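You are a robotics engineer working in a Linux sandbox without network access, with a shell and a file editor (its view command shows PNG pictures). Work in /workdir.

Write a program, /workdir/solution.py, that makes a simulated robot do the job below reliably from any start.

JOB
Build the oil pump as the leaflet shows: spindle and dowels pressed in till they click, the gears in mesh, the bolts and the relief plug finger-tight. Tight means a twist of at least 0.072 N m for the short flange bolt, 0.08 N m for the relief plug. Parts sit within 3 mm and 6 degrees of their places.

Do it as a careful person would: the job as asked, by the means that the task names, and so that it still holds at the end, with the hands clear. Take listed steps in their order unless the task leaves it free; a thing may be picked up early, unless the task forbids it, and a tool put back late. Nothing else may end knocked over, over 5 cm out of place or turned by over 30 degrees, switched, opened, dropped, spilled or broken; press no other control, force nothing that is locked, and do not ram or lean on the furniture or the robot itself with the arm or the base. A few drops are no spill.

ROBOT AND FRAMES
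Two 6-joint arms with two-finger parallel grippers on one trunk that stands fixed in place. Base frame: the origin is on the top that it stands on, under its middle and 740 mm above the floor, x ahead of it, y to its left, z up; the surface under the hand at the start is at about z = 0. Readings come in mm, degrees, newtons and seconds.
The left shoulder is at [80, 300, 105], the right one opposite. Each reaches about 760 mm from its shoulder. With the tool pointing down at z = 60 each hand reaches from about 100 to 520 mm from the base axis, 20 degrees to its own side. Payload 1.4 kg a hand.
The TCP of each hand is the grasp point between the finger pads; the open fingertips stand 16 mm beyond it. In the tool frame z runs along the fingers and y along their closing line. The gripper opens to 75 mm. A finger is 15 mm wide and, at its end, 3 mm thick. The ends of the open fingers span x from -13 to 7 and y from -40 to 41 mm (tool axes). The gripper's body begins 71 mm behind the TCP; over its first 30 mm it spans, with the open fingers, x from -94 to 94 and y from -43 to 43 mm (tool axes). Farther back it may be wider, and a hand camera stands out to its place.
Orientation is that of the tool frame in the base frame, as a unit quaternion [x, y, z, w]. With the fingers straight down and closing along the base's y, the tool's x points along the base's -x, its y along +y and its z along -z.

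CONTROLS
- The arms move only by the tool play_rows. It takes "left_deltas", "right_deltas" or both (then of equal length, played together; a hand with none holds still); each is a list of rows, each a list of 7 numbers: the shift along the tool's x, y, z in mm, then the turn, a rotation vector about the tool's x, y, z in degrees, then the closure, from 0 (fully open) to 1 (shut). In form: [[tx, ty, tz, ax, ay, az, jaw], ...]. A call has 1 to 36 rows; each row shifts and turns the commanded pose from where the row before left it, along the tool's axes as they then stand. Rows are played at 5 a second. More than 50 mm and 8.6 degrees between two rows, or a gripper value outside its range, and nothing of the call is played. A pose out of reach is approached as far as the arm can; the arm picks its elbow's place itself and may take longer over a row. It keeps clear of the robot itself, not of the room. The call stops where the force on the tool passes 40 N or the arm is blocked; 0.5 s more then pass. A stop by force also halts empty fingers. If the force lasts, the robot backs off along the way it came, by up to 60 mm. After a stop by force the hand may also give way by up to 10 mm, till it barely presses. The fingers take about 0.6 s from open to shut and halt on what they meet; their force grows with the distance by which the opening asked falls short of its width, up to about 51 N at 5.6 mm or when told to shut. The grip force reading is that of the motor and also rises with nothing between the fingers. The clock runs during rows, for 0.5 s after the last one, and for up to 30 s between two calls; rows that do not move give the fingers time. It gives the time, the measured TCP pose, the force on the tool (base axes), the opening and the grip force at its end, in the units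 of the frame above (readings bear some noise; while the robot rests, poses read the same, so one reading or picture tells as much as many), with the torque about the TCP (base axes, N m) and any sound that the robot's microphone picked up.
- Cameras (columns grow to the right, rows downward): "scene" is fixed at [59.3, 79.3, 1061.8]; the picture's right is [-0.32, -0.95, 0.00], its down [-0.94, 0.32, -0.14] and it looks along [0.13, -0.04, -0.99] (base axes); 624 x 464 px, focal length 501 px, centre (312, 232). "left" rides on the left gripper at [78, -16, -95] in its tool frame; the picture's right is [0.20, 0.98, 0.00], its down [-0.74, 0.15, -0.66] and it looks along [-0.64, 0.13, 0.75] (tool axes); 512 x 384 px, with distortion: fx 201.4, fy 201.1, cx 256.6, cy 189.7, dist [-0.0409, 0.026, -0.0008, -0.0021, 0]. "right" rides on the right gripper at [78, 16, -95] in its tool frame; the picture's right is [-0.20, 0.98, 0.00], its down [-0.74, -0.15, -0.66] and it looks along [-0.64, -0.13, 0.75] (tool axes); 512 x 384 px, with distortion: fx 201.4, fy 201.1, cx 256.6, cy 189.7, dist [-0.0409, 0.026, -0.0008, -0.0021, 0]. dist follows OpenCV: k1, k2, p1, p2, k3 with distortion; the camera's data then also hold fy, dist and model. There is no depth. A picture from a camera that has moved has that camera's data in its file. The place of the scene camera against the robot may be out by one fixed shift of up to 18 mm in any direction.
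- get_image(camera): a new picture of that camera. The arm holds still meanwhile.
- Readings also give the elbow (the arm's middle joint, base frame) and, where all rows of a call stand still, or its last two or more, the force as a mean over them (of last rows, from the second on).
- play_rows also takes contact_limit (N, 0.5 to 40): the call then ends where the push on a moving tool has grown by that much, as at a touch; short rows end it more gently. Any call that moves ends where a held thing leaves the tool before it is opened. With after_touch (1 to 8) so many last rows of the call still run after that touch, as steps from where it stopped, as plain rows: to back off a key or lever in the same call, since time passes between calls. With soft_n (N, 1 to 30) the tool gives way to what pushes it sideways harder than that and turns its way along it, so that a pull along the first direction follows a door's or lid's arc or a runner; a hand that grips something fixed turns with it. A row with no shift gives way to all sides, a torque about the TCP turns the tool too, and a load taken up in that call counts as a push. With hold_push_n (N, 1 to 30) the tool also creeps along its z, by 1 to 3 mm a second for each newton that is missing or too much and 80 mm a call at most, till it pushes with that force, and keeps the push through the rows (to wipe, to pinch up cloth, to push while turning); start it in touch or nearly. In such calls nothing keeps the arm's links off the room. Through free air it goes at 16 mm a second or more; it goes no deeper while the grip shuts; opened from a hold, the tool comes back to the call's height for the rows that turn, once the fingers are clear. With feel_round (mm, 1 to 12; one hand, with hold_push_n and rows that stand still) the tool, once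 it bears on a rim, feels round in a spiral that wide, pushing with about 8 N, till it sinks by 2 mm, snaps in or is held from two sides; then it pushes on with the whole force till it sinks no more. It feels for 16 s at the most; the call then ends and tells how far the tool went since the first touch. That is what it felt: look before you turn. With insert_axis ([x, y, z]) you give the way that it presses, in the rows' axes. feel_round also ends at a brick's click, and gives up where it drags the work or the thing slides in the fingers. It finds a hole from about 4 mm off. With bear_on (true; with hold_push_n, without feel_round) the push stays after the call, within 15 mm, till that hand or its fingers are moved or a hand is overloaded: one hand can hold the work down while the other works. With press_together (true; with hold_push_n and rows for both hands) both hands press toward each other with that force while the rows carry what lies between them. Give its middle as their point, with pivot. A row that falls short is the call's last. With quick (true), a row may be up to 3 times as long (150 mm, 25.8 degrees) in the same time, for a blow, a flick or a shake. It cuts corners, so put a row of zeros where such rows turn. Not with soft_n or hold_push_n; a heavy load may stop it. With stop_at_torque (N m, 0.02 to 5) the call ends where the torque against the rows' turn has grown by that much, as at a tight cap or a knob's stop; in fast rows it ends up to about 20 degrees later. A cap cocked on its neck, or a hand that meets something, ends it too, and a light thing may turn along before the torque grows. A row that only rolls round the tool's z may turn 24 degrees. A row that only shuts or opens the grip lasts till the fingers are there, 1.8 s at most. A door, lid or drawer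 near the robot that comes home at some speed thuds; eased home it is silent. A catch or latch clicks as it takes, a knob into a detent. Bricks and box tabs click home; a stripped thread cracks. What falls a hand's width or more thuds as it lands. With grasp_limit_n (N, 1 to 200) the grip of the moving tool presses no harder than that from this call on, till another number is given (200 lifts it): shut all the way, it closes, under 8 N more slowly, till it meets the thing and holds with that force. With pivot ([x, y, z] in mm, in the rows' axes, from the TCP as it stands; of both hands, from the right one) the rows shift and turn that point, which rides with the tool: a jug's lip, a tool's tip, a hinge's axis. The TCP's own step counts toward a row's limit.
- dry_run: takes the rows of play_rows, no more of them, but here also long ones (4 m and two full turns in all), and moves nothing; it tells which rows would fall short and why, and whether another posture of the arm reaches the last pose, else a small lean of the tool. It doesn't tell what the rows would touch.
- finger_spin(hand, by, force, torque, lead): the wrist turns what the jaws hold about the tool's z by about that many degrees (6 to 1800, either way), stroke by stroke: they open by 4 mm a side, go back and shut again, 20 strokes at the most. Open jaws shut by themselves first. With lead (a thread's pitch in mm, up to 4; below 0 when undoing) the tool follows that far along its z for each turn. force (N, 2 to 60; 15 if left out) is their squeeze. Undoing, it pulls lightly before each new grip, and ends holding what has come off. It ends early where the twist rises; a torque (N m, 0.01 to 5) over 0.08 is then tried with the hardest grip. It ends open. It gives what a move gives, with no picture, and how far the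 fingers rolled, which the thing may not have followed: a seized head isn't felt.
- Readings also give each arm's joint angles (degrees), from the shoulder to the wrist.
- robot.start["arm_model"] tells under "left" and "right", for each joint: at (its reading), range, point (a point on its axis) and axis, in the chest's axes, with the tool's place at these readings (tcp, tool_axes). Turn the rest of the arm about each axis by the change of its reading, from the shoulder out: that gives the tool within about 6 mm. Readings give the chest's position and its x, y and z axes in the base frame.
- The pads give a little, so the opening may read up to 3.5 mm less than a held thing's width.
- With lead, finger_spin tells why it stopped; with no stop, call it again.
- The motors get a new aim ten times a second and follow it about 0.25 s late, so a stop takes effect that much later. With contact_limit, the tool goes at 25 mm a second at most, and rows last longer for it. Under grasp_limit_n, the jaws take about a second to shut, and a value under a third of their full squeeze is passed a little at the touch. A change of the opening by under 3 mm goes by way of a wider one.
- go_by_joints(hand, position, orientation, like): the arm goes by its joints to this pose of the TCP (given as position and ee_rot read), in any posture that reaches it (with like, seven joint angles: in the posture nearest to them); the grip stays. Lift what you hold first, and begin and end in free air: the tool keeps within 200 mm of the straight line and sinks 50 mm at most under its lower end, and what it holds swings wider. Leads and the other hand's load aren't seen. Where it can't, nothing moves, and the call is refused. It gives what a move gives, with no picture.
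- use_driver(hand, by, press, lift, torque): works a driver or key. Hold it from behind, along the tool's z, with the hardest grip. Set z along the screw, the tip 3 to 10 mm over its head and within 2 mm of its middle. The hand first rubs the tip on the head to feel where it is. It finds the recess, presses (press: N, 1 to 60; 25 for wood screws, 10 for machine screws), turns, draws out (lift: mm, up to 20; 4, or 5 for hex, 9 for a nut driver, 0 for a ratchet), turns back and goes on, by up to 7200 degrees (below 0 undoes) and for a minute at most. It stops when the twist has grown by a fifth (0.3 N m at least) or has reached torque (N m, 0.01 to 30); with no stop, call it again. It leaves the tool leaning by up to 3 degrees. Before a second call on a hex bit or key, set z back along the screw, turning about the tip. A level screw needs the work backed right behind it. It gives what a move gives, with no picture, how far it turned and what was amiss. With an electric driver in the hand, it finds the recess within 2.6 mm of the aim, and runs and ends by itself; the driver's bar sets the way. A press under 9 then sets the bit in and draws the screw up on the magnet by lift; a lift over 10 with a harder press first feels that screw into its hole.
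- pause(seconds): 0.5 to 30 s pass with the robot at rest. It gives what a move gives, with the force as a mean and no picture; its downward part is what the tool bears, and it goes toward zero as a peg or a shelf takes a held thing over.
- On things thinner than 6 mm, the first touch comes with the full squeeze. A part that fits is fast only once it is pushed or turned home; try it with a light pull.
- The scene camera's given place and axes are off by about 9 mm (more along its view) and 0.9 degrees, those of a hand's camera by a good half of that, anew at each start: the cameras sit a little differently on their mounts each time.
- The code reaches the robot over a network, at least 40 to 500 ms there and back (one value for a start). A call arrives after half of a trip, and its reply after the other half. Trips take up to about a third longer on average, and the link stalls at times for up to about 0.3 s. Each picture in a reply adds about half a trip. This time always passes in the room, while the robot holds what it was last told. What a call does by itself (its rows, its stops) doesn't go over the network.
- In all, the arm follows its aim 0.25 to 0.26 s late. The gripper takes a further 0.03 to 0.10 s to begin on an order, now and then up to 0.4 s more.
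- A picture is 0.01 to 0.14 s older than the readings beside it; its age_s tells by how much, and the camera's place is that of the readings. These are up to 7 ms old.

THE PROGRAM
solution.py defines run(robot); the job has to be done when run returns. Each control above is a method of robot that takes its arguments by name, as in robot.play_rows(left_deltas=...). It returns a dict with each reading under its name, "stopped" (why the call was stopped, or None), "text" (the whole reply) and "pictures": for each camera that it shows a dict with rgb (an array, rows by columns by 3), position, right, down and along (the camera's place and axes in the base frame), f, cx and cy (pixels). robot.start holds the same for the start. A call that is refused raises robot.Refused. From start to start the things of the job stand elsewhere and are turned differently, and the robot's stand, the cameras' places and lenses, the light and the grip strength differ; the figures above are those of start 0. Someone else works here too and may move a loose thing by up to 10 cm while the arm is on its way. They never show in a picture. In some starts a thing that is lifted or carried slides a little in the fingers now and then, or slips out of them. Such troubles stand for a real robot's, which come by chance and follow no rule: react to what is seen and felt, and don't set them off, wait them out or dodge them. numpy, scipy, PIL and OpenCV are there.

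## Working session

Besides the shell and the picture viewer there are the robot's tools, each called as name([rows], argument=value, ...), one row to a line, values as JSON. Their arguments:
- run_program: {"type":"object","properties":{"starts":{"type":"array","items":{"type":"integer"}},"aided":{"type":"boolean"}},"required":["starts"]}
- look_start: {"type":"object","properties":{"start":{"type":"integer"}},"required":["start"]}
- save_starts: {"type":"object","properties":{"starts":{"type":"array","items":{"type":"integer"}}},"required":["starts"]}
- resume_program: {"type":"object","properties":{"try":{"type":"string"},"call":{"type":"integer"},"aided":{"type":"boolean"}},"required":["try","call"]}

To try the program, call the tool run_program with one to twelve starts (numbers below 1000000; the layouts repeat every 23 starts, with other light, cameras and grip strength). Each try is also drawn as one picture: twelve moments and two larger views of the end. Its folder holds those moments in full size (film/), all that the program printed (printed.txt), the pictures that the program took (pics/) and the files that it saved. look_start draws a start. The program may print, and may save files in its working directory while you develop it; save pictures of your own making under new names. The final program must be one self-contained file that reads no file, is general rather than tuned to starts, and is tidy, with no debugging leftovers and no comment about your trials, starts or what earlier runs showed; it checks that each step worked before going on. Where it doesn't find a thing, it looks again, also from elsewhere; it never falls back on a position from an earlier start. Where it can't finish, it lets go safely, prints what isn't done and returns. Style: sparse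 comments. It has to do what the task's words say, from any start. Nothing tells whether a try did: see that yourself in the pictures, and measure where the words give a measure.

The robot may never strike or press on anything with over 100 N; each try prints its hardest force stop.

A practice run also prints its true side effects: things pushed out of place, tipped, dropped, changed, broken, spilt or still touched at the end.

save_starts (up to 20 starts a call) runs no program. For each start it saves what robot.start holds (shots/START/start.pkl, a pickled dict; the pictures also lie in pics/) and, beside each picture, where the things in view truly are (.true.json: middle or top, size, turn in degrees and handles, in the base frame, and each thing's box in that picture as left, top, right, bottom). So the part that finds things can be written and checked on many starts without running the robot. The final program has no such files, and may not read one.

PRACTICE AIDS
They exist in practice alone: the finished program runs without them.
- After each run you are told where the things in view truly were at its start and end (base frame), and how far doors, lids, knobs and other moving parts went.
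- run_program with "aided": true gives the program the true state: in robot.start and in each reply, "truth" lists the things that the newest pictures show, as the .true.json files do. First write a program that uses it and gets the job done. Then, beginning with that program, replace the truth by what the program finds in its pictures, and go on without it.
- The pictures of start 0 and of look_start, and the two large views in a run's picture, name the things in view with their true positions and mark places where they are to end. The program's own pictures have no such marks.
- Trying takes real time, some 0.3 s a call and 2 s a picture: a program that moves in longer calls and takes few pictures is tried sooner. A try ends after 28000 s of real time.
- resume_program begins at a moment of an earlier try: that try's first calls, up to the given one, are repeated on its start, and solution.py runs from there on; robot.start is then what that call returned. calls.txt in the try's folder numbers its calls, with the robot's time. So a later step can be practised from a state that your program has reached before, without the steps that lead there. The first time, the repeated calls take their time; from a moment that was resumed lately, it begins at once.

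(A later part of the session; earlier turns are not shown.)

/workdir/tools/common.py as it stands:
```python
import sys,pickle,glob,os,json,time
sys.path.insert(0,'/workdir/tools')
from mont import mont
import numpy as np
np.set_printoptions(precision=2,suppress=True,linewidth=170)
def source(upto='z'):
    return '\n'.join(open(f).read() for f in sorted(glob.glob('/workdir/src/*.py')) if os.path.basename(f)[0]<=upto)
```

```bash
cd /workdir && cat src/j_plan.py src/k_job.py
```

```text
# ---------------------------------------------------------------- planning

# From the foot: the fingertips' height on a standing part and the pads' place on a lying one.
# Then the least and most that the fingers may read on it, and how far they open to let it go.
Handling = collections.namedtuple("Handling", "tips lying least most release")
HANDLING = {DOWEL: Handling(15, 17, 6, 11, 18), SPINDLE: Handling(29, 33, 8, 13, 20),
            IDLER: Handling(12, 14, 32, 40, 46), DRIVE: Handling(42, 48, 8, 13, 22),
            BOLT: Handling(29.3, 26, 5, 18, 24), PLUNGER: Handling(11, 12, 12, 17, 25),
            PLUG: Handling(28.5, 24, 9, 25, 34), COVER: Handling(2, 0, 54, 60, 70)}

# Heights of the part's foot in the body: where it first meets something, is let go, and ends.
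Step = collections.namedtuple("Step", "kind place entry depth seat")
STEPS = ([Step(DOWEL, hole, 34, 23, 23) for hole in DOWEL_HOLES]
         + [Step(SPINDLE, IDLER_AXIS, 14, 3, 3), Step(IDLER, IDLER_AXIS, 43, 25, 14),
            Step(DRIVE, DRIVE_AXIS, 23.7, 4, 4), Step(COVER, (0, 0), 60, 34, 34.3)]
         + [Step(BOLT, hole, 49, 31.5, 24) for hole in BOLT_HOLES]
         + [Step(PLUNGER, TOWER_AXIS, 49.5, 40.5, 8), Step(PLUG, TOWER_AXIS, 49.5, 31.3, 26.8)])
PITCH = {BOLT: 1.25, PLUG: 1.5}

Reach = collections.namedtuple("Reach", "cost pose")
Grasp = collections.namedtuple("Grasp", "cost arm pose hold")
Seating = collections.namedtuple("Seating", "cost pose swing")  # swing: how far the hand can turn from there, clockwise
Placing = collections.namedtuple("Placing", "moves pose")  # moves: how often it has to be set down after this

LEANS = np.array([0, 10, -10, 20, -20, 30, -30, 37, -37, 44, -44]) * DEG


def cheapest(options):
    return min(filter(None, options), key=lambda option: option[0], default=None)


def slant(hold):
    """The lean at which the hand holds its part upright."""
    return math.atan2(-hold[0, 2], -hold[2, 2])


def squared(hold):
    """A hold once the flat pads have centred and straightened the part."""
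    hold = frame(TIP, rot(np.cross(hold[:3, 2], unit(hold[:3, 2] * [1, 0, 1])))) @ frame(-TIP) @ hold
    return shifted(hold, (0, -hold[1, 3], 0))


def column(arm, room, pose, below, above, least):
    """How well the hand can come to a pose and go on straight down, or None."""
    posture = arm.model.posture(pose, 3, 3)
    if posture is None or arm.is_barred(reached := arm.model.tool(posture)):
        return None
    stops = [shifted(reached, z * UP) for z in np.arange(-below, 0, 9)] + [backed(reached, min(z, above)) for z in (0, 8, 18, 30, 45, 99)]
    postures = [arm.model.posture(stop, 12, 1) for stop in stops]
    gap = -1 if any(each is None for each in postures) else room.clearance(np.array(postures)).min()
    tilt = length(reached[:3, 2] - pose[:3, 2]) / DEG
    cramp = max(0, 12 - joint_margin(posture) / DEG)
    return Reach(5 * tilt + 0.3 * max(0, 12 - gap) ** 2 + 0.5 * cramp, reached) if gap > least else None


def ways_to_take(kind, pose, lean):
    """Sets of tool poses, each with a cost, that give the same hold on a part."""
    handling, axis = HANDLING[kind], pose[:3, 2]

    def tool(point, yaw, deeper=0):
        placed = hand_down(apply(pose, point), yaw, lean) @ frame(deeper * UP - TIP)
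        return shifted(placed, max(0, 1 - apply(placed, [(-8, 0, 16), (6, 0, 16)])[:, 2].min()) * UP)

    if kind is COVER:
        return [[(abs(x) / 2, tool((x, 0, handling.tips), heading(pose) + turn))] for x in (0, 16, -16) for turn in (0, math.pi)]
    if abs(axis[2]) < 0.95:
        return [[(0, tool(handling.lying * UP, math.atan2(axis[1], axis[0]) + turn, 4))] for turn in (0, math.pi)]
    turns = np.arange(0, 360, 20 if kind is IDLER else 15) * DEG
    return [[(abs(wrap(turn, FLAT)) / DEG * (kind in PITCH), tool((handling.tips if axis[2] > 0 else 9) * UP, heading(pose) + math.pi / 2 + turn))
             for turn in turns]]


class Planner:
    """Works out how a part gets to its seat, if need be by way of the bench and the other hand."""

    def __init__(self, rig, step, thing=None):
        self.rig, self.bench, self.step, self.kind, self.thing = rig, rig.bench, step, step.kind, thing
        release = HANDLING[step.kind].release
        self.opening = min(75, release + 12)
        self.wide = {arm: rig.room(arm, self.opening, thing) for arm in rig.arms}
        self.narrow = {arm: rig.room(arm, release, thing) for arm in rig.arms}
        self.seatings, self.moves = {}, {}

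    def grasps(self, pose, leans):
        for lean, arm in itertools.product(leans, self.rig.arms):
            for ways in ways_to_take(self.kind, pose, lean):
                options, now = [], arm.pose()
                for cost, tool in ways:
                    if reach := column(arm, self.wide[arm], tool, 0, CARRY, 2.5):
                        cost += reach.cost + abs(lean) / DEG + 2 * length(tool[:3, 0] - now[:3, 0])
                        options.append(Grasp(cost, arm, reach.pose, squared(inverse(reach.pose) @ pose)))
                if options:
                    yield cheapest(options)

    def seat_yaws(self):
        if self.kind is COVER:
            return [0.0]
        if self.kind is DRIVE:
            return np.arange(9) * TOOTH - heading(self.bench.seat_of(IDLER))
        return np.arange(0, -360, -10) * DEG

    def seating(self, arm, hold):
        """The best pose with the part just over its seat, or None."""
        key = arm, round(slant(hold) / DEG), self.kind in (COVER, DRIVE) and tuple(np.round(hold[0], 1))
        if key not in self.seatings:
            steep = abs(slant(hold)) > (6 if self.kind in PITCH else 23) * DEG
            self.seatings[key] = None if steep else cheapest(self.seatings_for(arm, hold))
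        return self.seatings[key]

    def seatings_for(self, arm, hold):
        step, body, reaches = self.step, self.bench.body().pose, []
        foot = apply(body, (*step.place, step.entry + 4))
        for yaw in self.seat_yaws():
            tool = frame(foot, body[:3, :3] @ rot_z(yaw)) @ inverse(hold)
            below = min(foot[2] - (step.seat if step.kind in PITCH else step.depth), apply(tool, TIP)[2] - max(step.entry, 34) - 6)
            reaches.append(column(arm, self.narrow[arm], tool, max(below, 9 * (step.kind is IDLER)), CARRY - foot[2], 1))
        for k, reach in enumerate(reaches):
            run = list(itertools.takewhile(bool, (reaches * 2)[k:k + (19 if step.kind in PITCH else 1)]))
            flats = (len(run) - 1) // 6
            if run and (flats or step.kind not in PITCH):
                cost = max(each.cost for each in run[:6 * flats + 1]) + (60 / flats if flats else 0)
                cost -= 0.12 * min(apply(inverse(reach.pose), body[:3, 3])[0], 20)
                yield Seating(cost, shifted(reach.pose, foot - (reach.pose @ hold)[:3, 3]), flats * FLAT)

    def moves_from(self, pose):
        """How often a part that rests in this pose has to be set down before it can be fitted."""
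        if pose[2, 2] < 0.95:
            return 2 if any(abs(slant(grasp.hold)) < 56 * DEG for grasp in self.grasps(pose, LEANS[5:])) else 9
        grasps = list(self.grasps(pose, LEANS[:1]))
        return 0 if any(grasp.cost < 16 and self.seating(grasp.arm, grasp.hold) for grasp in grasps) else 1 if grasps else 9

    def free_places(self, arm):
        places = ground_grid((110, -620), (470, 621), 20).reshape(-1, 3)
        own, far = (length(places - BASES[each.side]) for each in (arm, self.rig.other(arm)))
        space = self.bench.space_at(places, self.thing) - length(self.kind.corners[:, :2]).max()
        worth = np.minimum(space, 60) - 0.3 * np.maximum(far - 400, 0) - 0.3 * np.maximum(own - 390, 0)
        worth[(space < 14) | (own < 190) | (own > 465)] = -np.inf
        for _ in range(24):
            if worth.max() > -np.inf:
                place = places[worth.argmax()]
                worth[length(places - place) < 45] = -np.inf
                yield place

    def placing(self, arm, hold):
        """The best way to set a held part down, or None."""
        for tilt in np.multiply(self.kind.tilts[:2], DEG * np.sign(slant(hold))):
            if abs(slant(hold) - tilt) < 62 * DEG:
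                break
        else:
            return None
        best, places = None, list(self.free_places(arm))
        for k, place in enumerate(places):
            reaches = []
            for yaw in np.arange(0, 360, 15) * DEG:
                tool = hand_down((0, 0, 0), yaw, slant(hold) - tilt)
                lowest = apply(tool @ hold, self.kind.corners)[:, 2].min()
                tool = shifted(tool, place - (*self.kind.middle(tool @ hold)[:2], lowest))
                reaches.append(column(arm, self.wide[arm], tool, 0, CARRY, 5))
            for reach in sorted(filter(None, reaches), key=lambda each: each.cost)[:24 if self.kind is COVER or tilt else 1]:
                best = cheapest([best, Placing(self.moves_from(reach.pose @ hold) + reach.cost / 100, reach.pose)])
                if best.moves < (2.1 if tilt else 0.04 + 0.02 * k):
                    return best
        return best

    def direct_grasp(self):
        for leans in (LEANS[:1], LEANS[1:5] if self.thing.tilt() < 0.3 else LEANS[1:]):
            best = cheapest(grasp._replace(cost=grasp.cost + seating.cost) for grasp in self.grasps(self.thing.pose, leans)
                            if (seating := self.seating(grasp.arm, grasp.hold)))
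            if best:
                return best
        return None

    def relay_grasp(self):
        best = None
        for grasp in sorted(self.grasps(self.thing.pose, LEANS), key=lambda each: each.cost + 2 * abs(slant(each.hold)) / DEG)[:6]:
            if placing := self.placing(grasp.arm, grasp.hold):
                best = cheapest([best, grasp._replace(cost=grasp.cost + 100 * (1 + placing.moves))])
                if placing.moves < 1:
                    break
        return best

    def viewpoint(self, arm, pose):
        """A pose near this one from which the load shows against the mat, with the body beside it."""
        view, room, body = copy.copy(self.rig.last_view[arm.side]), self.rig.room(arm), self.bench.body()
        view.opening, view.load = arm.width(), arm.load
        self.bench.prepare(view)
        options = []
        for radius, angle in itertools.product((25, 50, 75, 100, 130, 160), np.arange(0, 360, 20) * DEG):
            posture = arm.model.posture(shifted(raised(pose, arm.load), radius * rot_z(angle)[:, 0]), 9, 2)
            if posture is not None and room.clearance(posture) > 10 and not arm.is_barred(tool := arm.model.tool(posture)):
                view.pose = tool @ arm.model.mount
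                rays = apply(tool @ arm.load.hold, self.kind.box) - view.pose[:3, 3]
                behind = np.vstack([view.pose[:3, 3] + rays * (z - view.pose[2, 3]) / np.minimum(rays[:, 2:], -20) for z in (0, 16, 32, 48)])
                cost = 5 * max(0, 6 - self.bench.space_at(behind).min()) - 250 * self.bench.share_seen(view, body, 25)
                options.append(Reach(cost + 0.2 * radius + 0.3 * length(view.pose[:3, 3] - body.pose[:3, 3]), tool))
        return cheapest(options).pose if options else pose


# ----------------------------------------------------------------- fitting

WIGGLE = np.array([0, 0.7, 1, 0.94, 0.86, 0.77, 0.69, 0.6, 0.51, 0.4, 0.3, 0, 0])


class Descent:
    """Lowers a held part along an upright line; the soft joints limit the force."""

    def __init__(self, arm, pose, height):
        self.arm, self.level, self.foot = arm, shifted(pose, -height * UP), arm.load.hold[:3, 3]

    def at(self, height):
        return shifted(self.level, height * UP)

    def offset(self):
        return apply(self.arm.pose(), self.foot) - apply(self.level, self.foot)

    def height(self):
        return self.offset()[2]

    def wiggle(self, count, spin=0.0):
        """Rubs the part round on what it rests on, the wider the oftener that has been tried."""
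        arm, pose, radius = self.arm, self.at(self.height() - 2.5), 3.5 + 0.8 * max(0, count - 1)
        pivot, commands = apply(pose, self.foot), []
        for k, share in enumerate(WIGGLE):
            move = frame(pivot + share * radius * rot_z(1.9 * k + count)[:, 0], rot_z(share * spin * math.sin(0.9 * k))) @ frame(-pivot)
            commands.append(arm.aim(move @ pose, 1.6))
        arm.play(commands)
        arm.command = shifted(arm.command, 0.6 * np.clip(self.offset(), -2, 2) * [1, 1, 0])

    def slide_in(self, depth, spin):
        height, stalls = self.height() + 2, 0
        for _ in range(30):
            before, height = height, self.height()
            stalls = stalls + 1 if height > before - 1.2 else 0
            if height < depth + min(1.2 * stalls, 3.5) or stalls > 8:
                break
            if stalls:
                self.wiggle(stalls - 1, min(stalls, 6) * spin)
            else:
                self.arm.line(self.at(max(height - 10, depth - 4)), 3.4)
        if height > depth + 3.5:
            raise Trouble("it doesn't go in")

    def press_in(self, entry):
        arm, snaps = self.arm, self.arm.rig.snaps
        arm.line(self.at(entry - 6), 3.4)
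        for count in range(6):
            if count or self.height() > entry - 1:
                self.wiggle(count)
            touched = self.height()
            for force in (4, 8, 12, 16, 20, 24):
                if force > 12 and self.height() > max(entry - 4, touched - 2.5):
                    break
                command = arm.aim(self.at(self.height()), force)
                arm.play(between(arm.command, command, 4) + [command])
                if arm.rig.snaps > snaps:
                    return
        raise Trouble("it doesn't click home")

    def touch_down(self):
        for _ in range(4):
            before = self.height()
            self.arm.line(self.at(before - 7), 2.4)
            if self.height() > before - 1.2:
                return


class Screwing:
    """Turns a bolt or the plug down with the fingers, stroke by stroke."""

    TIGHT, FIRM = 0.15, 0.115  # torque readings, which hold some 0.03 N m of the wrist's own friction

    def __init__(self, arm, step, seating):
        self.arm, self.step, self.handling = arm, step, HANDLING[step.kind]
        self.first = self.yaw = heading(seating.pose) + math.pi
        self.last, self.turned, self.axis = self.first - seating.swing, 0.0, None
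        self.thread = (step.depth - step.seat) / PITCH[step.kind] * 2 * math.pi

    def tool(self, yaw):
        foot = self.step.seat + (self.step.depth - self.step.seat) * max(0, 1 - self.turned / self.thread)
        return hand_down(self.axis + (foot + self.handling.tips) * UP, yaw) @ frame(-TIP)

    def arc(self, end, pace, force=0.0):
        yaws, self.yaw = np.linspace(self.yaw, end, math.ceil(abs(end - self.yaw) / (pace * DEG) - 1e-6) + 1), end
        return [self.arm.aim(self.tool(yaw), force) for yaw in yaws[1:]]

    def take_back(self, yaw):
        self.arm.play([self.arm.aim(self.tool(self.yaw)), self.handling.release] + self.arc(yaw, 22.5), quick=True)
        miss = apply(self.arm.pose(), TIP) - apply(self.tool(yaw), TIP)
        if length(miss) > 2.6:
            self.arm.settle(self.tool(yaw), 1.5)

    def stroke(self, opening, pace, force, **options):
        start = self.yaw
        free = self.arm.play([opening] + self.arc(self.last, pace, force), **options)
        if not free:
            self.yaw += wrap(heading(self.arm.pose()) + math.pi - self.yaw - math.pi / 2) + math.pi / 2
        self.turned += start - self.yaw
        if self.arm.reading("gripper_force") < 5 or self.arm.width() < self.handling.least:
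            raise Trouble("the fingers lost its head")
        return free

    def run_down(self):
        light = {BOLT: 10, PLUG: 16}[self.step.kind]
        while self.turned < self.thread + 8 * math.pi:
            if self.turned + self.yaw - self.last < self.thread - 100 * DEG:
                self.stroke(light if self.turned else 0, 22.5, 1 if self.turned else 3, quick=True)
            elif not self.stroke(light, 6, 1 if self.turned < self.thread else 3, stop_at_torque=0.12):
                return
            self.take_back(self.first)
        raise Trouble("it doesn't get tight")

    def tighten(self):
        """Turns on by small steps and opens the fingers under load. Tells whether it was tight."""
        square = self.first - (self.first - self.yaw) % FLAT
        self.take_back(square if square - self.last > 45 * DEG else self.first)
        self.arm.settle(self.tool(self.yaw))
        self.arm.play([0, self.arm.aim(self.tool(self.yaw), 4)])
        torques, firm = [0.0, 0.0], 0
        while self.yaw > self.last and firm < 6 and np.mean(torques[-2:]) < self.TIGHT and len(torques) < 26:
            self.arm.play(self.arc(self.yaw - (2 if torques[-1] > 0.08 else 3.5) * DEG, 4, 4) * 2)
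            torques.append(self.arm.reading("wrist_torque")[2])
            firm = firm + 1 if np.mean(torques[-3:]) > self.FIRM else 0
        self.arm.play([self.arm.aim(self.tool(self.yaw), 0.5)] * 2 + [self.handling.release])
        return firm >= 6 or np.mean(torques[-2:]) >= self.TIGHT


# ----------------------------------------------------------------- the job

class Job:
    def __init__(self, robot):
        self.rig = Rig(robot)
        self.bench, self.done = self.rig.bench, 0

    def build(self):
        self.rig.get_bearings()
        for step in STEPS[self.done:]:
            arm, seating, body = self.insist(step, self.fit, 8)
            if step.kind in PITCH:
                self.insist(step, functools.partial(self.screw, Screwing(arm, step, seating), body), 5)
            self.done += 1

    def insist(self, step, action, attempts):
        attempt = 0
        for count in range(8 * attempts):
            try:
                if count:
                    self.draw_back()
                return action(step, attempt)
            except Trouble as trouble:
                print(f"{step.kind.name}: {trouble}")
                attempt += not isinstance(trouble, Barred)
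            if attempt == attempts:
                break
        raise Trouble(f"gave up on the {step.kind.name}")

    def draw_back(self):
        for arm in self.rig.arms:
            if arm.load is None and arm.opening < arm.width() + 1 < 70 and arm.reading("gripper_force") > 5:
                arm.let_go(min(75, arm.width() + 14))
            self.rig.rise(arm, 28)

    def choose_grasp(self, step, things):
        planners = [Planner(self.rig, step, thing) for thing in things]
        for way in (Planner.direct_grasp, Planner.relay_grasp):
            if best := cheapest((grasp.cost, grasp, planner) for planner in planners if (grasp := way(planner))):
                return best[1:]
        self.bench.forget(things[0])
        raise Trouble("no hand can take it where it is")

    def pick_up(self, step):
        rig, kind = self.rig, step.kind
        grasp, planner = self.choose_grasp(step, rig.find(kind))
        grasp.arm.opening = planner.opening
        rig.hover(grasp.arm, grasp.pose)
        if self.bench.locate(rig.look(grasp.arm), planner.thing) is None:
            self.bench.forget(planner.thing)
            raise Trouble("it is no longer where it was")
        (_, arm, pose, _), planner = self.choose_grasp(step, [planner.thing])
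        arm.opening = planner.opening
        rig.hover(arm, pose)
        arm.settle(pose)
        arm.play([0])
        self.bench.forget(planner.thing)
        if not HANDLING[kind].least < arm.width() < HANDLING[kind].most:
            arm.let_go(planner.opening)
            raise Trouble("the fingers missed it")
        arm.load = Load(kind, squared(inverse(arm.pose()) @ planner.thing.pose))
        rig.rise(arm)
        return arm

    def set_down(self, arm, step):
        planner = Planner(self.rig, step)
        placing = planner.placing(arm, arm.load.hold)
        if placing is None:
            raise Trouble("there is no place to set it down")
        self.rig.hover(arm, placing.pose)
        meant = placing.pose @ arm.load.hold
        arm.load = self.bench.measure_load(self.rig.look(arm))
        pose = shifted(meant @ inverse(arm.load.hold), 5 * UP)
        arm.settle(shifted(pose, 6 * UP), 2)
        arm.line(pose, 3)
        Descent(arm, pose, 5).touch_down()
        self.bench.put(step.kind, arm.pose() @ arm.load.hold)
        arm.let_go(planner.opening)
        self.rig.rise(arm)

    def fetch(self, step, afresh):
        """Gets the part into a hand that can fit it, and looks at both it and the body."""
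        arm = next((arm for arm in self.rig.arms if arm.load), None)
        for _ in range(6):
            if arm and (afresh or not self.bench.all(BODY)):
                arm = self.set_down(arm, step)
            self.rig.find(BODY)
            arm, afresh, planner = arm or self.pick_up(step), True, Planner(self.rig, step)
            if seating := planner.seating(arm, arm.load.hold):
                self.rig.hover(arm, planner.viewpoint(arm, seating.pose))
                view = self.rig.look(arm)
                self.sight_body(view)
                arm.load = self.bench.measure_load(view)
                if step.kind is DRIVE:
                    self.bench.read_idler(view)
                if seating := Planner(self.rig, step).seating(arm, arm.load.hold):
                    return arm, seating
        raise Trouble("no hand can bring it to its seat")

    def sight_body(self, view):
        pose = self.bench.locate(view, self.bench.body())
        if pose is None:
            raise Trouble("the pump body isn't where it was")
        return pose

    def fit(self, step, attempt):
        arm, seating = self.fetch(step, afresh=attempt % 3 == 0)
        planned = self.bench.body().pose
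        self.rig.hover(arm, seating.pose)
        arm.line(shifted(seating.pose, 5 * UP), 12, 2)
        view = self.rig.look(arm)
        body = self.sight_body(view) if self.bench.share_seen(view, self.bench.body()) > 0.3 else planned
        pose = body @ inverse(planned) @ seating.pose
        if length((pose - seating.pose)[:3, 3]) > 3:
            raise Trouble("the pump body has moved")
        arm.settle(pose, 0.8)
        descent = Descent(arm, pose, step.entry + 4)
        if step.kind in (DOWEL, SPINDLE):
            descent.press_in(step.entry)
        else:
            descent.slide_in(step.depth, {DRIVE: 3.5 * DEG, COVER: 0.8 * DEG}.get(step.kind, 0))
        self.bench.fitted.append((step.kind, frame((*step.place, step.seat))))
        if step.kind in PITCH:
            arm.load = None
        else:
            arm.let_go(HANDLING[step.kind].release)
            self.rig.rise(arm)
            self.confirm(arm, step)
        return arm, seating, body

    def confirm(self, arm, step):
        """Looks whether a part that was let go before it was home has got there."""
        if step.kind in (IDLER, COVER, PLUNGER):
            for bearing in (None, -60 * DEG, 60 * DEG):
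                views = [self.rig.look(arm)] if bearing is None else self.rig.view_of(self.bench.body().middle(), bearing)
                if any(self.bench.shows_fitted(view, step.kind) for view in views):
                    return
            self.bench.fitted.pop()
            raise Trouble("it isn't in its place")

    def screw(self, screwing, body, step, attempt):
        arm = screwing.arm
        if attempt:
            arm.opening, screwing.yaw = screwing.handling.release, screwing.first
            self.rig.hover(arm, screwing.tool(screwing.first))
            body = self.sight_body(self.rig.look(arm))
        screwing.axis = apply(body, (*step.place, 0))
        if attempt:
            arm.settle(screwing.tool(screwing.first))
        screwing.run_down()
        if not screwing.tighten():
            raise Trouble("it isn't tight yet")
        self.rig.rise(arm)

    def finish(self):
        """Sets down what is still held and takes both hands away."""
        for arm in self.rig.arms:
            with contextlib.suppress(Trouble):
                self.draw_back()
                if arm.load:
                    self.set_down(arm, STEPS[self.done])
            with contextlib.suppress(Trouble):
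                self.rig.park(arm)


def run(robot):
    job = Job(robot)
    try:
        job.build()
    except Trouble as trouble:
        print(f"Stopped: {trouble}")
    job.finish()
    left = [step.kind.name for step in STEPS[job.done:]]
    print("Not fitted: " + ", ".join(left) if left else "The pump is built.")
```

```bash
cd /workdir && cat exp/harness.py tools/t5.py tools/mkh tools/par tools/ed.py tools/rp.py
```

```text
# ================= practice harness (never part of the final program)
import pickle as _pk, io as _io, time as _time, traceback as _tb, builtins as _bi, os as _os, zlib as _zl
np.set_printoptions(precision=2, suppress=True, linewidth=170)
_G = globals()
_KINDS = {k.name: k for k in LARGE + SMALL + (POLE, PLATE)}
class _P(_pk.Pickler):
    def persistent_id(s, o):
        if isinstance(o, Kind): return ('k', o.name)
        if isinstance(o, type) and _G.get(o.__name__) is o and o.__module__ == Job.__module__: return ('c', o.__name__)
        if isinstance(o, (_Spy, View)): return ('n', 0)
class _U(_pk.Unpickler):
    def persistent_load(s, p): return _KINDS[p[1]] if p[0] == 'k' else _G[p[1]] if p[0] == 'c' else None
def _dumps(o):
    f = _io.BytesIO(); _P(f).dump(o); return _zl.compress(f.getvalue(), 1)
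def _loads(b): return _U(_io.BytesIO(_zl.decompress(b))).load()
_SHORT = {'oil pump body': 'body', 'pump cover': 'cover', 'idler gear': 'idler', 'drive gear': 'drive', 'relief plunger': 'plunger', 'idler spindle': 'spindle', 'dowel': 'dowel', 'short flange bolt': 'bolt', 'relief plug': 'plug'}
class _Spy:
    def __init__(s, robot, n):
        s.robot, s.start, s.Refused, s.n, s.seen, s.truth = robot, robot.start, robot.Refused, n, {}, robot.start.get('truth')
        s.note(robot.start)
    def note(s, r):
        out = []
        for t in r.get('truth') or []:
            key = (t['name'], *t['centre'], t.get('yaw'), t.get('tilt'))
            if key not in s.seen:
                s.seen[key] = 1
                out.append('%s(%d,%d z%d..%d y%d t%d)' % (_SHORT.get(t['name'], t['name']), *t['centre'][:2], *t.get('foot_top_z', (0, 0)), t.get('yaw') or 0, t.get('tilt') or 0))
        s.truth = r.get('truth') or s.truth
        return ' '.join(out)
    def __getattr__(s, name):
        def call(**kw):
            r = getattr(s.robot, name)(**kw); s.n += 1
            if name == 'get_image':
                _log('  %d PIC %s' % (s.n, kw['camera']), s.note(r)); s.picture = r
            elif name == 'dry_run':
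                if 'every row' not in r['text']: _log('  %d DRY' % s.n, r['text'][:170])
            else:
                k = 'left' if 'left_deltas' in kw else 'right'
                extra = [l for l in r['text'].split('\n') if not l.startswith(('left_', 'right_', 'time', 'chest', 'left joints', 'right joints', 'truth'))]
                arm = _JOB.rig.arms[k == 'right']; old = _JOB.rig.readings; _JOB.rig.readings = {**old, **r}
                tip, want = apply(arm.pose(), TIP), apply(arm.pose(arm.command), TIP); yaw = heading(arm.pose()) / DEG; _JOB.rig.readings = old
                _log('  %d %.0fs %s%d%s tip %.1f %.1f %.1f y%.0f miss %.1f %.1f %.1f F %.0f %.0f %.0f M%.2f w%.1f/%.0f' % (
                    s.n, r['time_s'], k[0].upper(), len(kw[k + '_deltas']), ''.join(o[0] for o in kw if 'deltas' not in o), *tip, yaw, *(tip - want),
                    *r[k + '_wrist_force'], r[k + '_wrist_torque'][2], r[k + '_gripper_width'], r[k + '_gripper_force']), *(['##', r['stopped'], extra] if extra or r['stopped'] else []), s.note(r))
            return r
        return call
def _log(*a): _bi.print(*a, file=_OUT, flush=True)
def _brief(o):
    if isinstance(o, np.ndarray) and o.shape == (4, 4): return '<%.1f %.1f %.1f y%.1f t%.1f>' % (*o[:3, 3], heading(o) / DEG, math.acos(min(1, abs(o[2, 2]))) / DEG)
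    if isinstance(o, Load): return 'hold(%.1f %.1f %.1f s%.1f y%.1f)' % (*o.hold[:3, 3], slant(o.hold) / DEG, heading(o.hold) / DEG)
    if isinstance(o, (Step, Thing)): return o.kind.name + (_brief(o.pose) if isinstance(o, Thing) else '')
    if isinstance(o, (Kind,)): return o.name
    if isinstance(o, Arm): return o.side
    if isinstance(o, View): return _brief(o.load) if o.load else ''
    if isinstance(o, (tuple, list)): return '[' + ' '.join(map(_brief, o[:6])) + ']'
    if isinstance(o, (float, np.floating)): return '%.2f' % o
    return str(o) if isinstance(o, (int, bool, np.bool_, str, type(None))) else ''
def _trace(c, *names):
    def wrap_(n, o):
        def g(self, *a, **k):
            t, args = _time.process_time(), ' '.join(map(_brief, a))
            if n in ('fit', 'screw', 'set_down', 'pick_up', 'finish', 'confirm'): _log('>', n, args)
            try: r = o(self, *a, **k)
            except Trouble as e:
                _log('!', n, args, 'TROUBLE', e); raise
            if n not in ('fit', 'screw', 'finish', 'confirm'): _log(' .', n, args, '->', _brief(r), '(%.1fs)' % (_time.process_time() - t))
            return r
        return g
    for n in names: setattr(c, n, wrap_(n, getattr(c, n)))
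def _state():
    rig = _JOB.rig; old = rig.readings; rig.readings = {k: v for k, v in old.items() if k != 'pictures'}
    b = _dumps(_JOB); rig.readings = old; return b
_run = run
def run(robot):
    global _OUT, _JOB, print
    _OUT = open('out.txt', 'w'); looks = open('looks.pkl', 'wb')
    def print(*a): _bi.print(*a); _log('PRINT', *a)
    resume = _G.get('RESUME')
    spy = _Spy(robot, int(resume.split('_')[-1]) if resume else 0)
    _trace(Job, 'fit', 'screw', 'set_down', 'pick_up', 'choose_grasp', 'finish', 'confirm')
    _trace(Bench, *[n for n in ('locate', 'measure_load', 'read_idler', 'shows_fitted', 'take_in', 'find_again') if hasattr(Bench, n)])
    _trace(Descent, 'wiggle', 'slide_in', 'press_in'); _trace(Screwing, 'run_down', 'tighten')
    init, insist, look, bearings = Job.__init__, Job.insist, Rig.look, Rig.get_bearings
    def init_(self, r):
        global _JOB
        init(self, r); _JOB = self
        if resume:
            self.__dict__.update(_loads(open(resume, 'rb').read()).__dict__)
            self.rig.robot, self.rig.readings = r, {**self.rig.readings, **r.start}
    def insist_(self, step, action, *a, **k):
        if getattr(action, '__name__', '') == 'g':
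            if self.done >= _G.get('UPTO', 99): raise Trouble('practice ends here')
            open('state_%d_%d' % (self.done, spy.n), 'wb').write(_state()); _log('=== STEP', self.done, step.kind.name, 'call', spy.n)
        return insist(self, step, action, *a, **k)
    def look_(self, arm):
        v = look(self, arm); p = dict(spy.picture['pictures'][arm.side]); p['rgb'] = cv2.imencode('.png', np.asarray(p['rgb'], np.uint8))[1]
        _pk.dump(dict(n=spy.n, side=arm.side, picture=p, truth=spy.picture.get('truth'), state=_state()), looks); looks.flush(); return v
    def bearings_(self):
        if not resume: bearings(self)
        _log('THINGS', ' '.join(_brief(t) for t in self.bench.things), 'MISSING', [k.name for k in SMALL + LARGE if self.bench.missing(k)])
    Job.__init__, Job.insist, Rig.look, Rig.get_bearings = init_, insist_, look_, bearings_
    try: _run(spy)
    except Exception: _log('CRASH', _tb.format_exc()); _bi.print('CRASH', _tb.format_exc()[-300:])
from data import *
exec(source())
mode=sys.argv[2] if len(sys.argv)>2 else ''
class Fake:
    class Refused(Exception): pass
    def __init__(s,st):
        s.start=st;s.r={k:v for k,v in st.items() if k!='pictures'};s.t=0
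        s.P={k:frame(st[k+'_position'],Rotation.from_quat(st[k+'_ee_rot']).as_matrix()) for k in SIDES};s.w=0;s.gap=(99,)
    def dry_run(s,**kw): assert len(list(kw.values())[0])<=36; return {'text':'','stopped':None}
    def play_rows(s,**kw):
        k='left' if 'left_deltas' in kw else 'right';rows=kw[k+'_deltas'];assert len(rows)<=36
        for r in rows:
            assert length(np.array(r[:3]))<=50 and length(np.array(r[3:6]))<=(25.8 if kw.get('quick') else 8.6) and 0<=r[6]<=1
            s.P[k]=s.P[k]@frame(r[:3],rot(np.array(r[3:6])*DEG));q=solve_joints(k,s.P[k])
            if q is None or joint_margin(q)<-1.9*DEG: print('  OUT OF REACH',q/DEG if q is not None else None)
        s.t+=0.2*len(rows)+0.8;w=75*(1-rows[-1][6])
        s.r.update({k+'_position':s.P[k][:3,3],k+'_ee_rot':Rotation.from_matrix(s.P[k][:3,:3]).as_quat(),k+'_gripper_width':max(w,s.w),k+'_gripper_force':20*(w<s.w),k+'_wrist_torque':[0,0,.16],'text':'','stopped':None})
        if 'stop_at_torque' in kw: s.r['stopped']='torque grew'
        return dict(s.r)
W={DOWEL:8.4,SPINDLE:10.4,IDLER:36.8,DRIVE:11.2,BOLT:12,PLUNGER:14.4,PLUG:18,COVER:57.6}
Bench.locate=lambda s,v,t:t.pose;Bench.measure_load=lambda s,v:v.load;Bench.read_idler=lambda s,v:True;Bench.shows_fitted=lambda s,v,k:True
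Descent.slide_in=lambda s,d,sp:s.arm.line(s.at(d));Descent.press_in=lambda s,e:s.arm.line(s.at(e-11));Descent.touch_down=lambda s:s.arm.line(s.at(0))
def wrapm(c,n,f):
    o=getattr(c,n)
    def g(*a,**k): r=o(*a,**k);f(r,*a);return r
    setattr(c,n,g)
wrapm(Job,'pick_up',lambda r,j,st:out.append('%s%s%d'%(st.kind.name[:3],r.side[0].upper(),round(slant(r.load.hold)/DEG))))
wrapm(Job,'set_down',lambda r,j,a,st:out.append('>(%d,%d)'%tuple(j.bench.things[-1].middle()[:2])))
wrapm(Job,'fit',lambda r,j,st,at:out.append('=%d%s;'%(r[1].cost,'/%d'%round(r[1].swing/DEG) if r[1].swing else '')))
wrapm(Job,'choose_grasp',lambda r,j,st,th:(setattr(F,'w',W[st.kind]),r[0].cost>12 and out.append('c%d'%r[0].cost)))
for s in eval(sys.argv[1]):
    st,vs=raw_views(s,globals());F=Fake(st);J=Job(F);R=J.rig;B=pickle.load(open(f'/tmp/B2_{s}.pkl','rb'));B.last_seen={};out=[];t0=time.time()
    for th in B.things+B.fixtures: th.kind=[k for k in LARGE+SMALL+(POLE,PLATE) if k.name==th.kind.name][0]
    if s==32: B.things.append(Thing(SPINDLE,frame([120,375,0])))
    rng=np.random.default_rng(s)
    if mode=='lying':
        for th in B.things:
            if th.kind in SMALL and rng.random()<0.5: th.spot.pose=th.kind.resting(th.middle()*[1,1,0],rng.uniform(0,6.3),rng.choice(th.kind.tilts[1:])*DEG);out.append('[%s%d]'%(th.kind.name[:3],round(th.tilt()/DEG)))
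    J.bench=R.bench=B
    for a in R.arms: a.model=B.models[a.side];R.last_view[a.side]=[v for v in vs if v.camera==a.side][0]
    def look(a): v=copy.copy(R.last_view[a.side]);v.load=a.load;return v
    R.look=look
    def gb():
        for a in R.arms: out.append('s%d'%len(R.survey(a)))
    R.get_bearings=gb;R.pictures_for=lambda k:[]
    try: J.build()
    except Trouble as e: out.append('FAILED %s'%e)
    J.finish();print(s,'L%d'%(s%23),' '.join(out),'sim %.0f cpu %.0f'%(F.t,time.time()-t0),flush=True)
cat /workdir/src/*.py /workdir/exp/harness.py > /workdir/solution.py
for a in "$@"; do echo "$a" >> /workdir/solution.py; done
python3 -c "exec(open('/workdir/solution.py').read())"
export OMP_NUM_THREADS=1 OPENBLAS_NUM_THREADS=1; cd /workdir/tools
python $1 "list($2)[::2]" $3 > /tmp/o0 2>&1 & python $1 "list($2)[1::2]" $3 > /tmp/o1 2>&1; wait; cat /tmp/o0 /tmp/o1
import glob
def sub(letter,old,new):
    p=glob.glob('/workdir/src/%s_*.py'%letter)[0] if len(letter)==1 else letter;s=open(p).read();assert s.count(old)==1,(letter,s.count(old),old);open(p,'w').write(s.replace(old,new))
def swap(letter,start,end,new):
    p=glob.glob('/workdir/src/%s_*.py'%letter)[0] if len(letter)==1 else letter;s=open(p).read();assert s.count(start)==1,(letter,s.count(start),start);i=s.index(start);j=s.index(end,i+1) if end else len(s);open(p,'w').write(s[:i]+new+s[j:])
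from common import *
exec(source()+open('/workdir/exp/harness.py').read())
def looks(run):
    f=open(glob.glob(f'/workdir/runs/{run}')[0]+'/looks.pkl','rb')
    while True:
        try: yield pickle.load(f)
        except EOFError: return
def restore(d):
    J=_loads(d['state']);p=dict(d['picture']);p['rgb']=cv2.imdecode(p['rgb'],-1);R=J.rig;arm=R.arms[d['side']=='right']
    R.call=lambda *a,**k:{'pictures':{d['side']:p}}
    v=R.look(arm);v.rgb=p['rgb'];return J,v,arm
def overlay(v,items,z=2):
    im=cv2.resize(np.ascontiguousarray(v.rgb[...,::-1]),None,fx=z,fy=z,interpolation=cv2.INTER_CUBIC)
    m=cv2.resize(v.free,None,fx=z,fy=z);im[cv2.morphologyEx(m,cv2.MORPH_GRADIENT,np.ones((2,2)))>0]=(255,0,255)
    for pts,c in items:
        for x,y in pts: cv2.circle(im,(int((x+.5)*z),int((y+.5)*z)),1,c,-1)
    return im
def sheet(ims,cols,name):
    h=max(i.shape[0] for i in ims);w=max(i.shape[1] for i in ims);rows=-(-len(ims)//cols);o=np.zeros((h*rows,w*cols,3),np.uint8)
    for k,i in enumerate(ims): o[k//cols*h:k//cols*h+i.shape[0],k%cols*w:k%cols*w+i.shape[1]]=i
    cv2.imwrite('/workdir/v/'+name+'.png',o)
```

```bash
cd /workdir && time tools/par t5.py "[23,29]"
```

```text
23 L0 s7 s7 dowL0 =8; dowL0 =8; spiL0 =9; idlL0 =-1; driL0 =-1; covR0 =2; c33 c33 bolR0 =33/180; c31 c30 bolL0 =29/180; c33 c30 bolR0 =30/180; c91 c89 bolR0 =88/60; pluL0 =8; c26 c25 relL0 =25/180; sim 807 cpu 28
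29 L6 s7 s6 dowL0 =8; dowL0 =10; spiL0 =9; idlL0 =-1; driL0 =0; covR0 =0; c29 c29 bolR0 =29/180; c34 c33 bolR0 =33/180; c32 c30 bolL0 =30/180; c32 c29 bolR0 =29/180; pluR0 =8; c39 c35 relR0 =25/180; sim 768 cpu 42
real	0m43.662s
user	1m8.472s
sys	0m3.746s
```

```bash
cd /workdir && tools/mkh && (nohup tools/par t5.py "range(24,46)" > /tmp/mock_all.txt 2>&1 &) ; tail -3 solution.py
```

```text
    Job.__init__, Job.insist, Rig.look, Rig.get_bearings = init_, insist_, look_, bearings_
    try: _run(spy)
    except Exception: _log('CRASH', _tb.format_exc()); _bi.print('CRASH', _tb.format_exc()[-300:])
```

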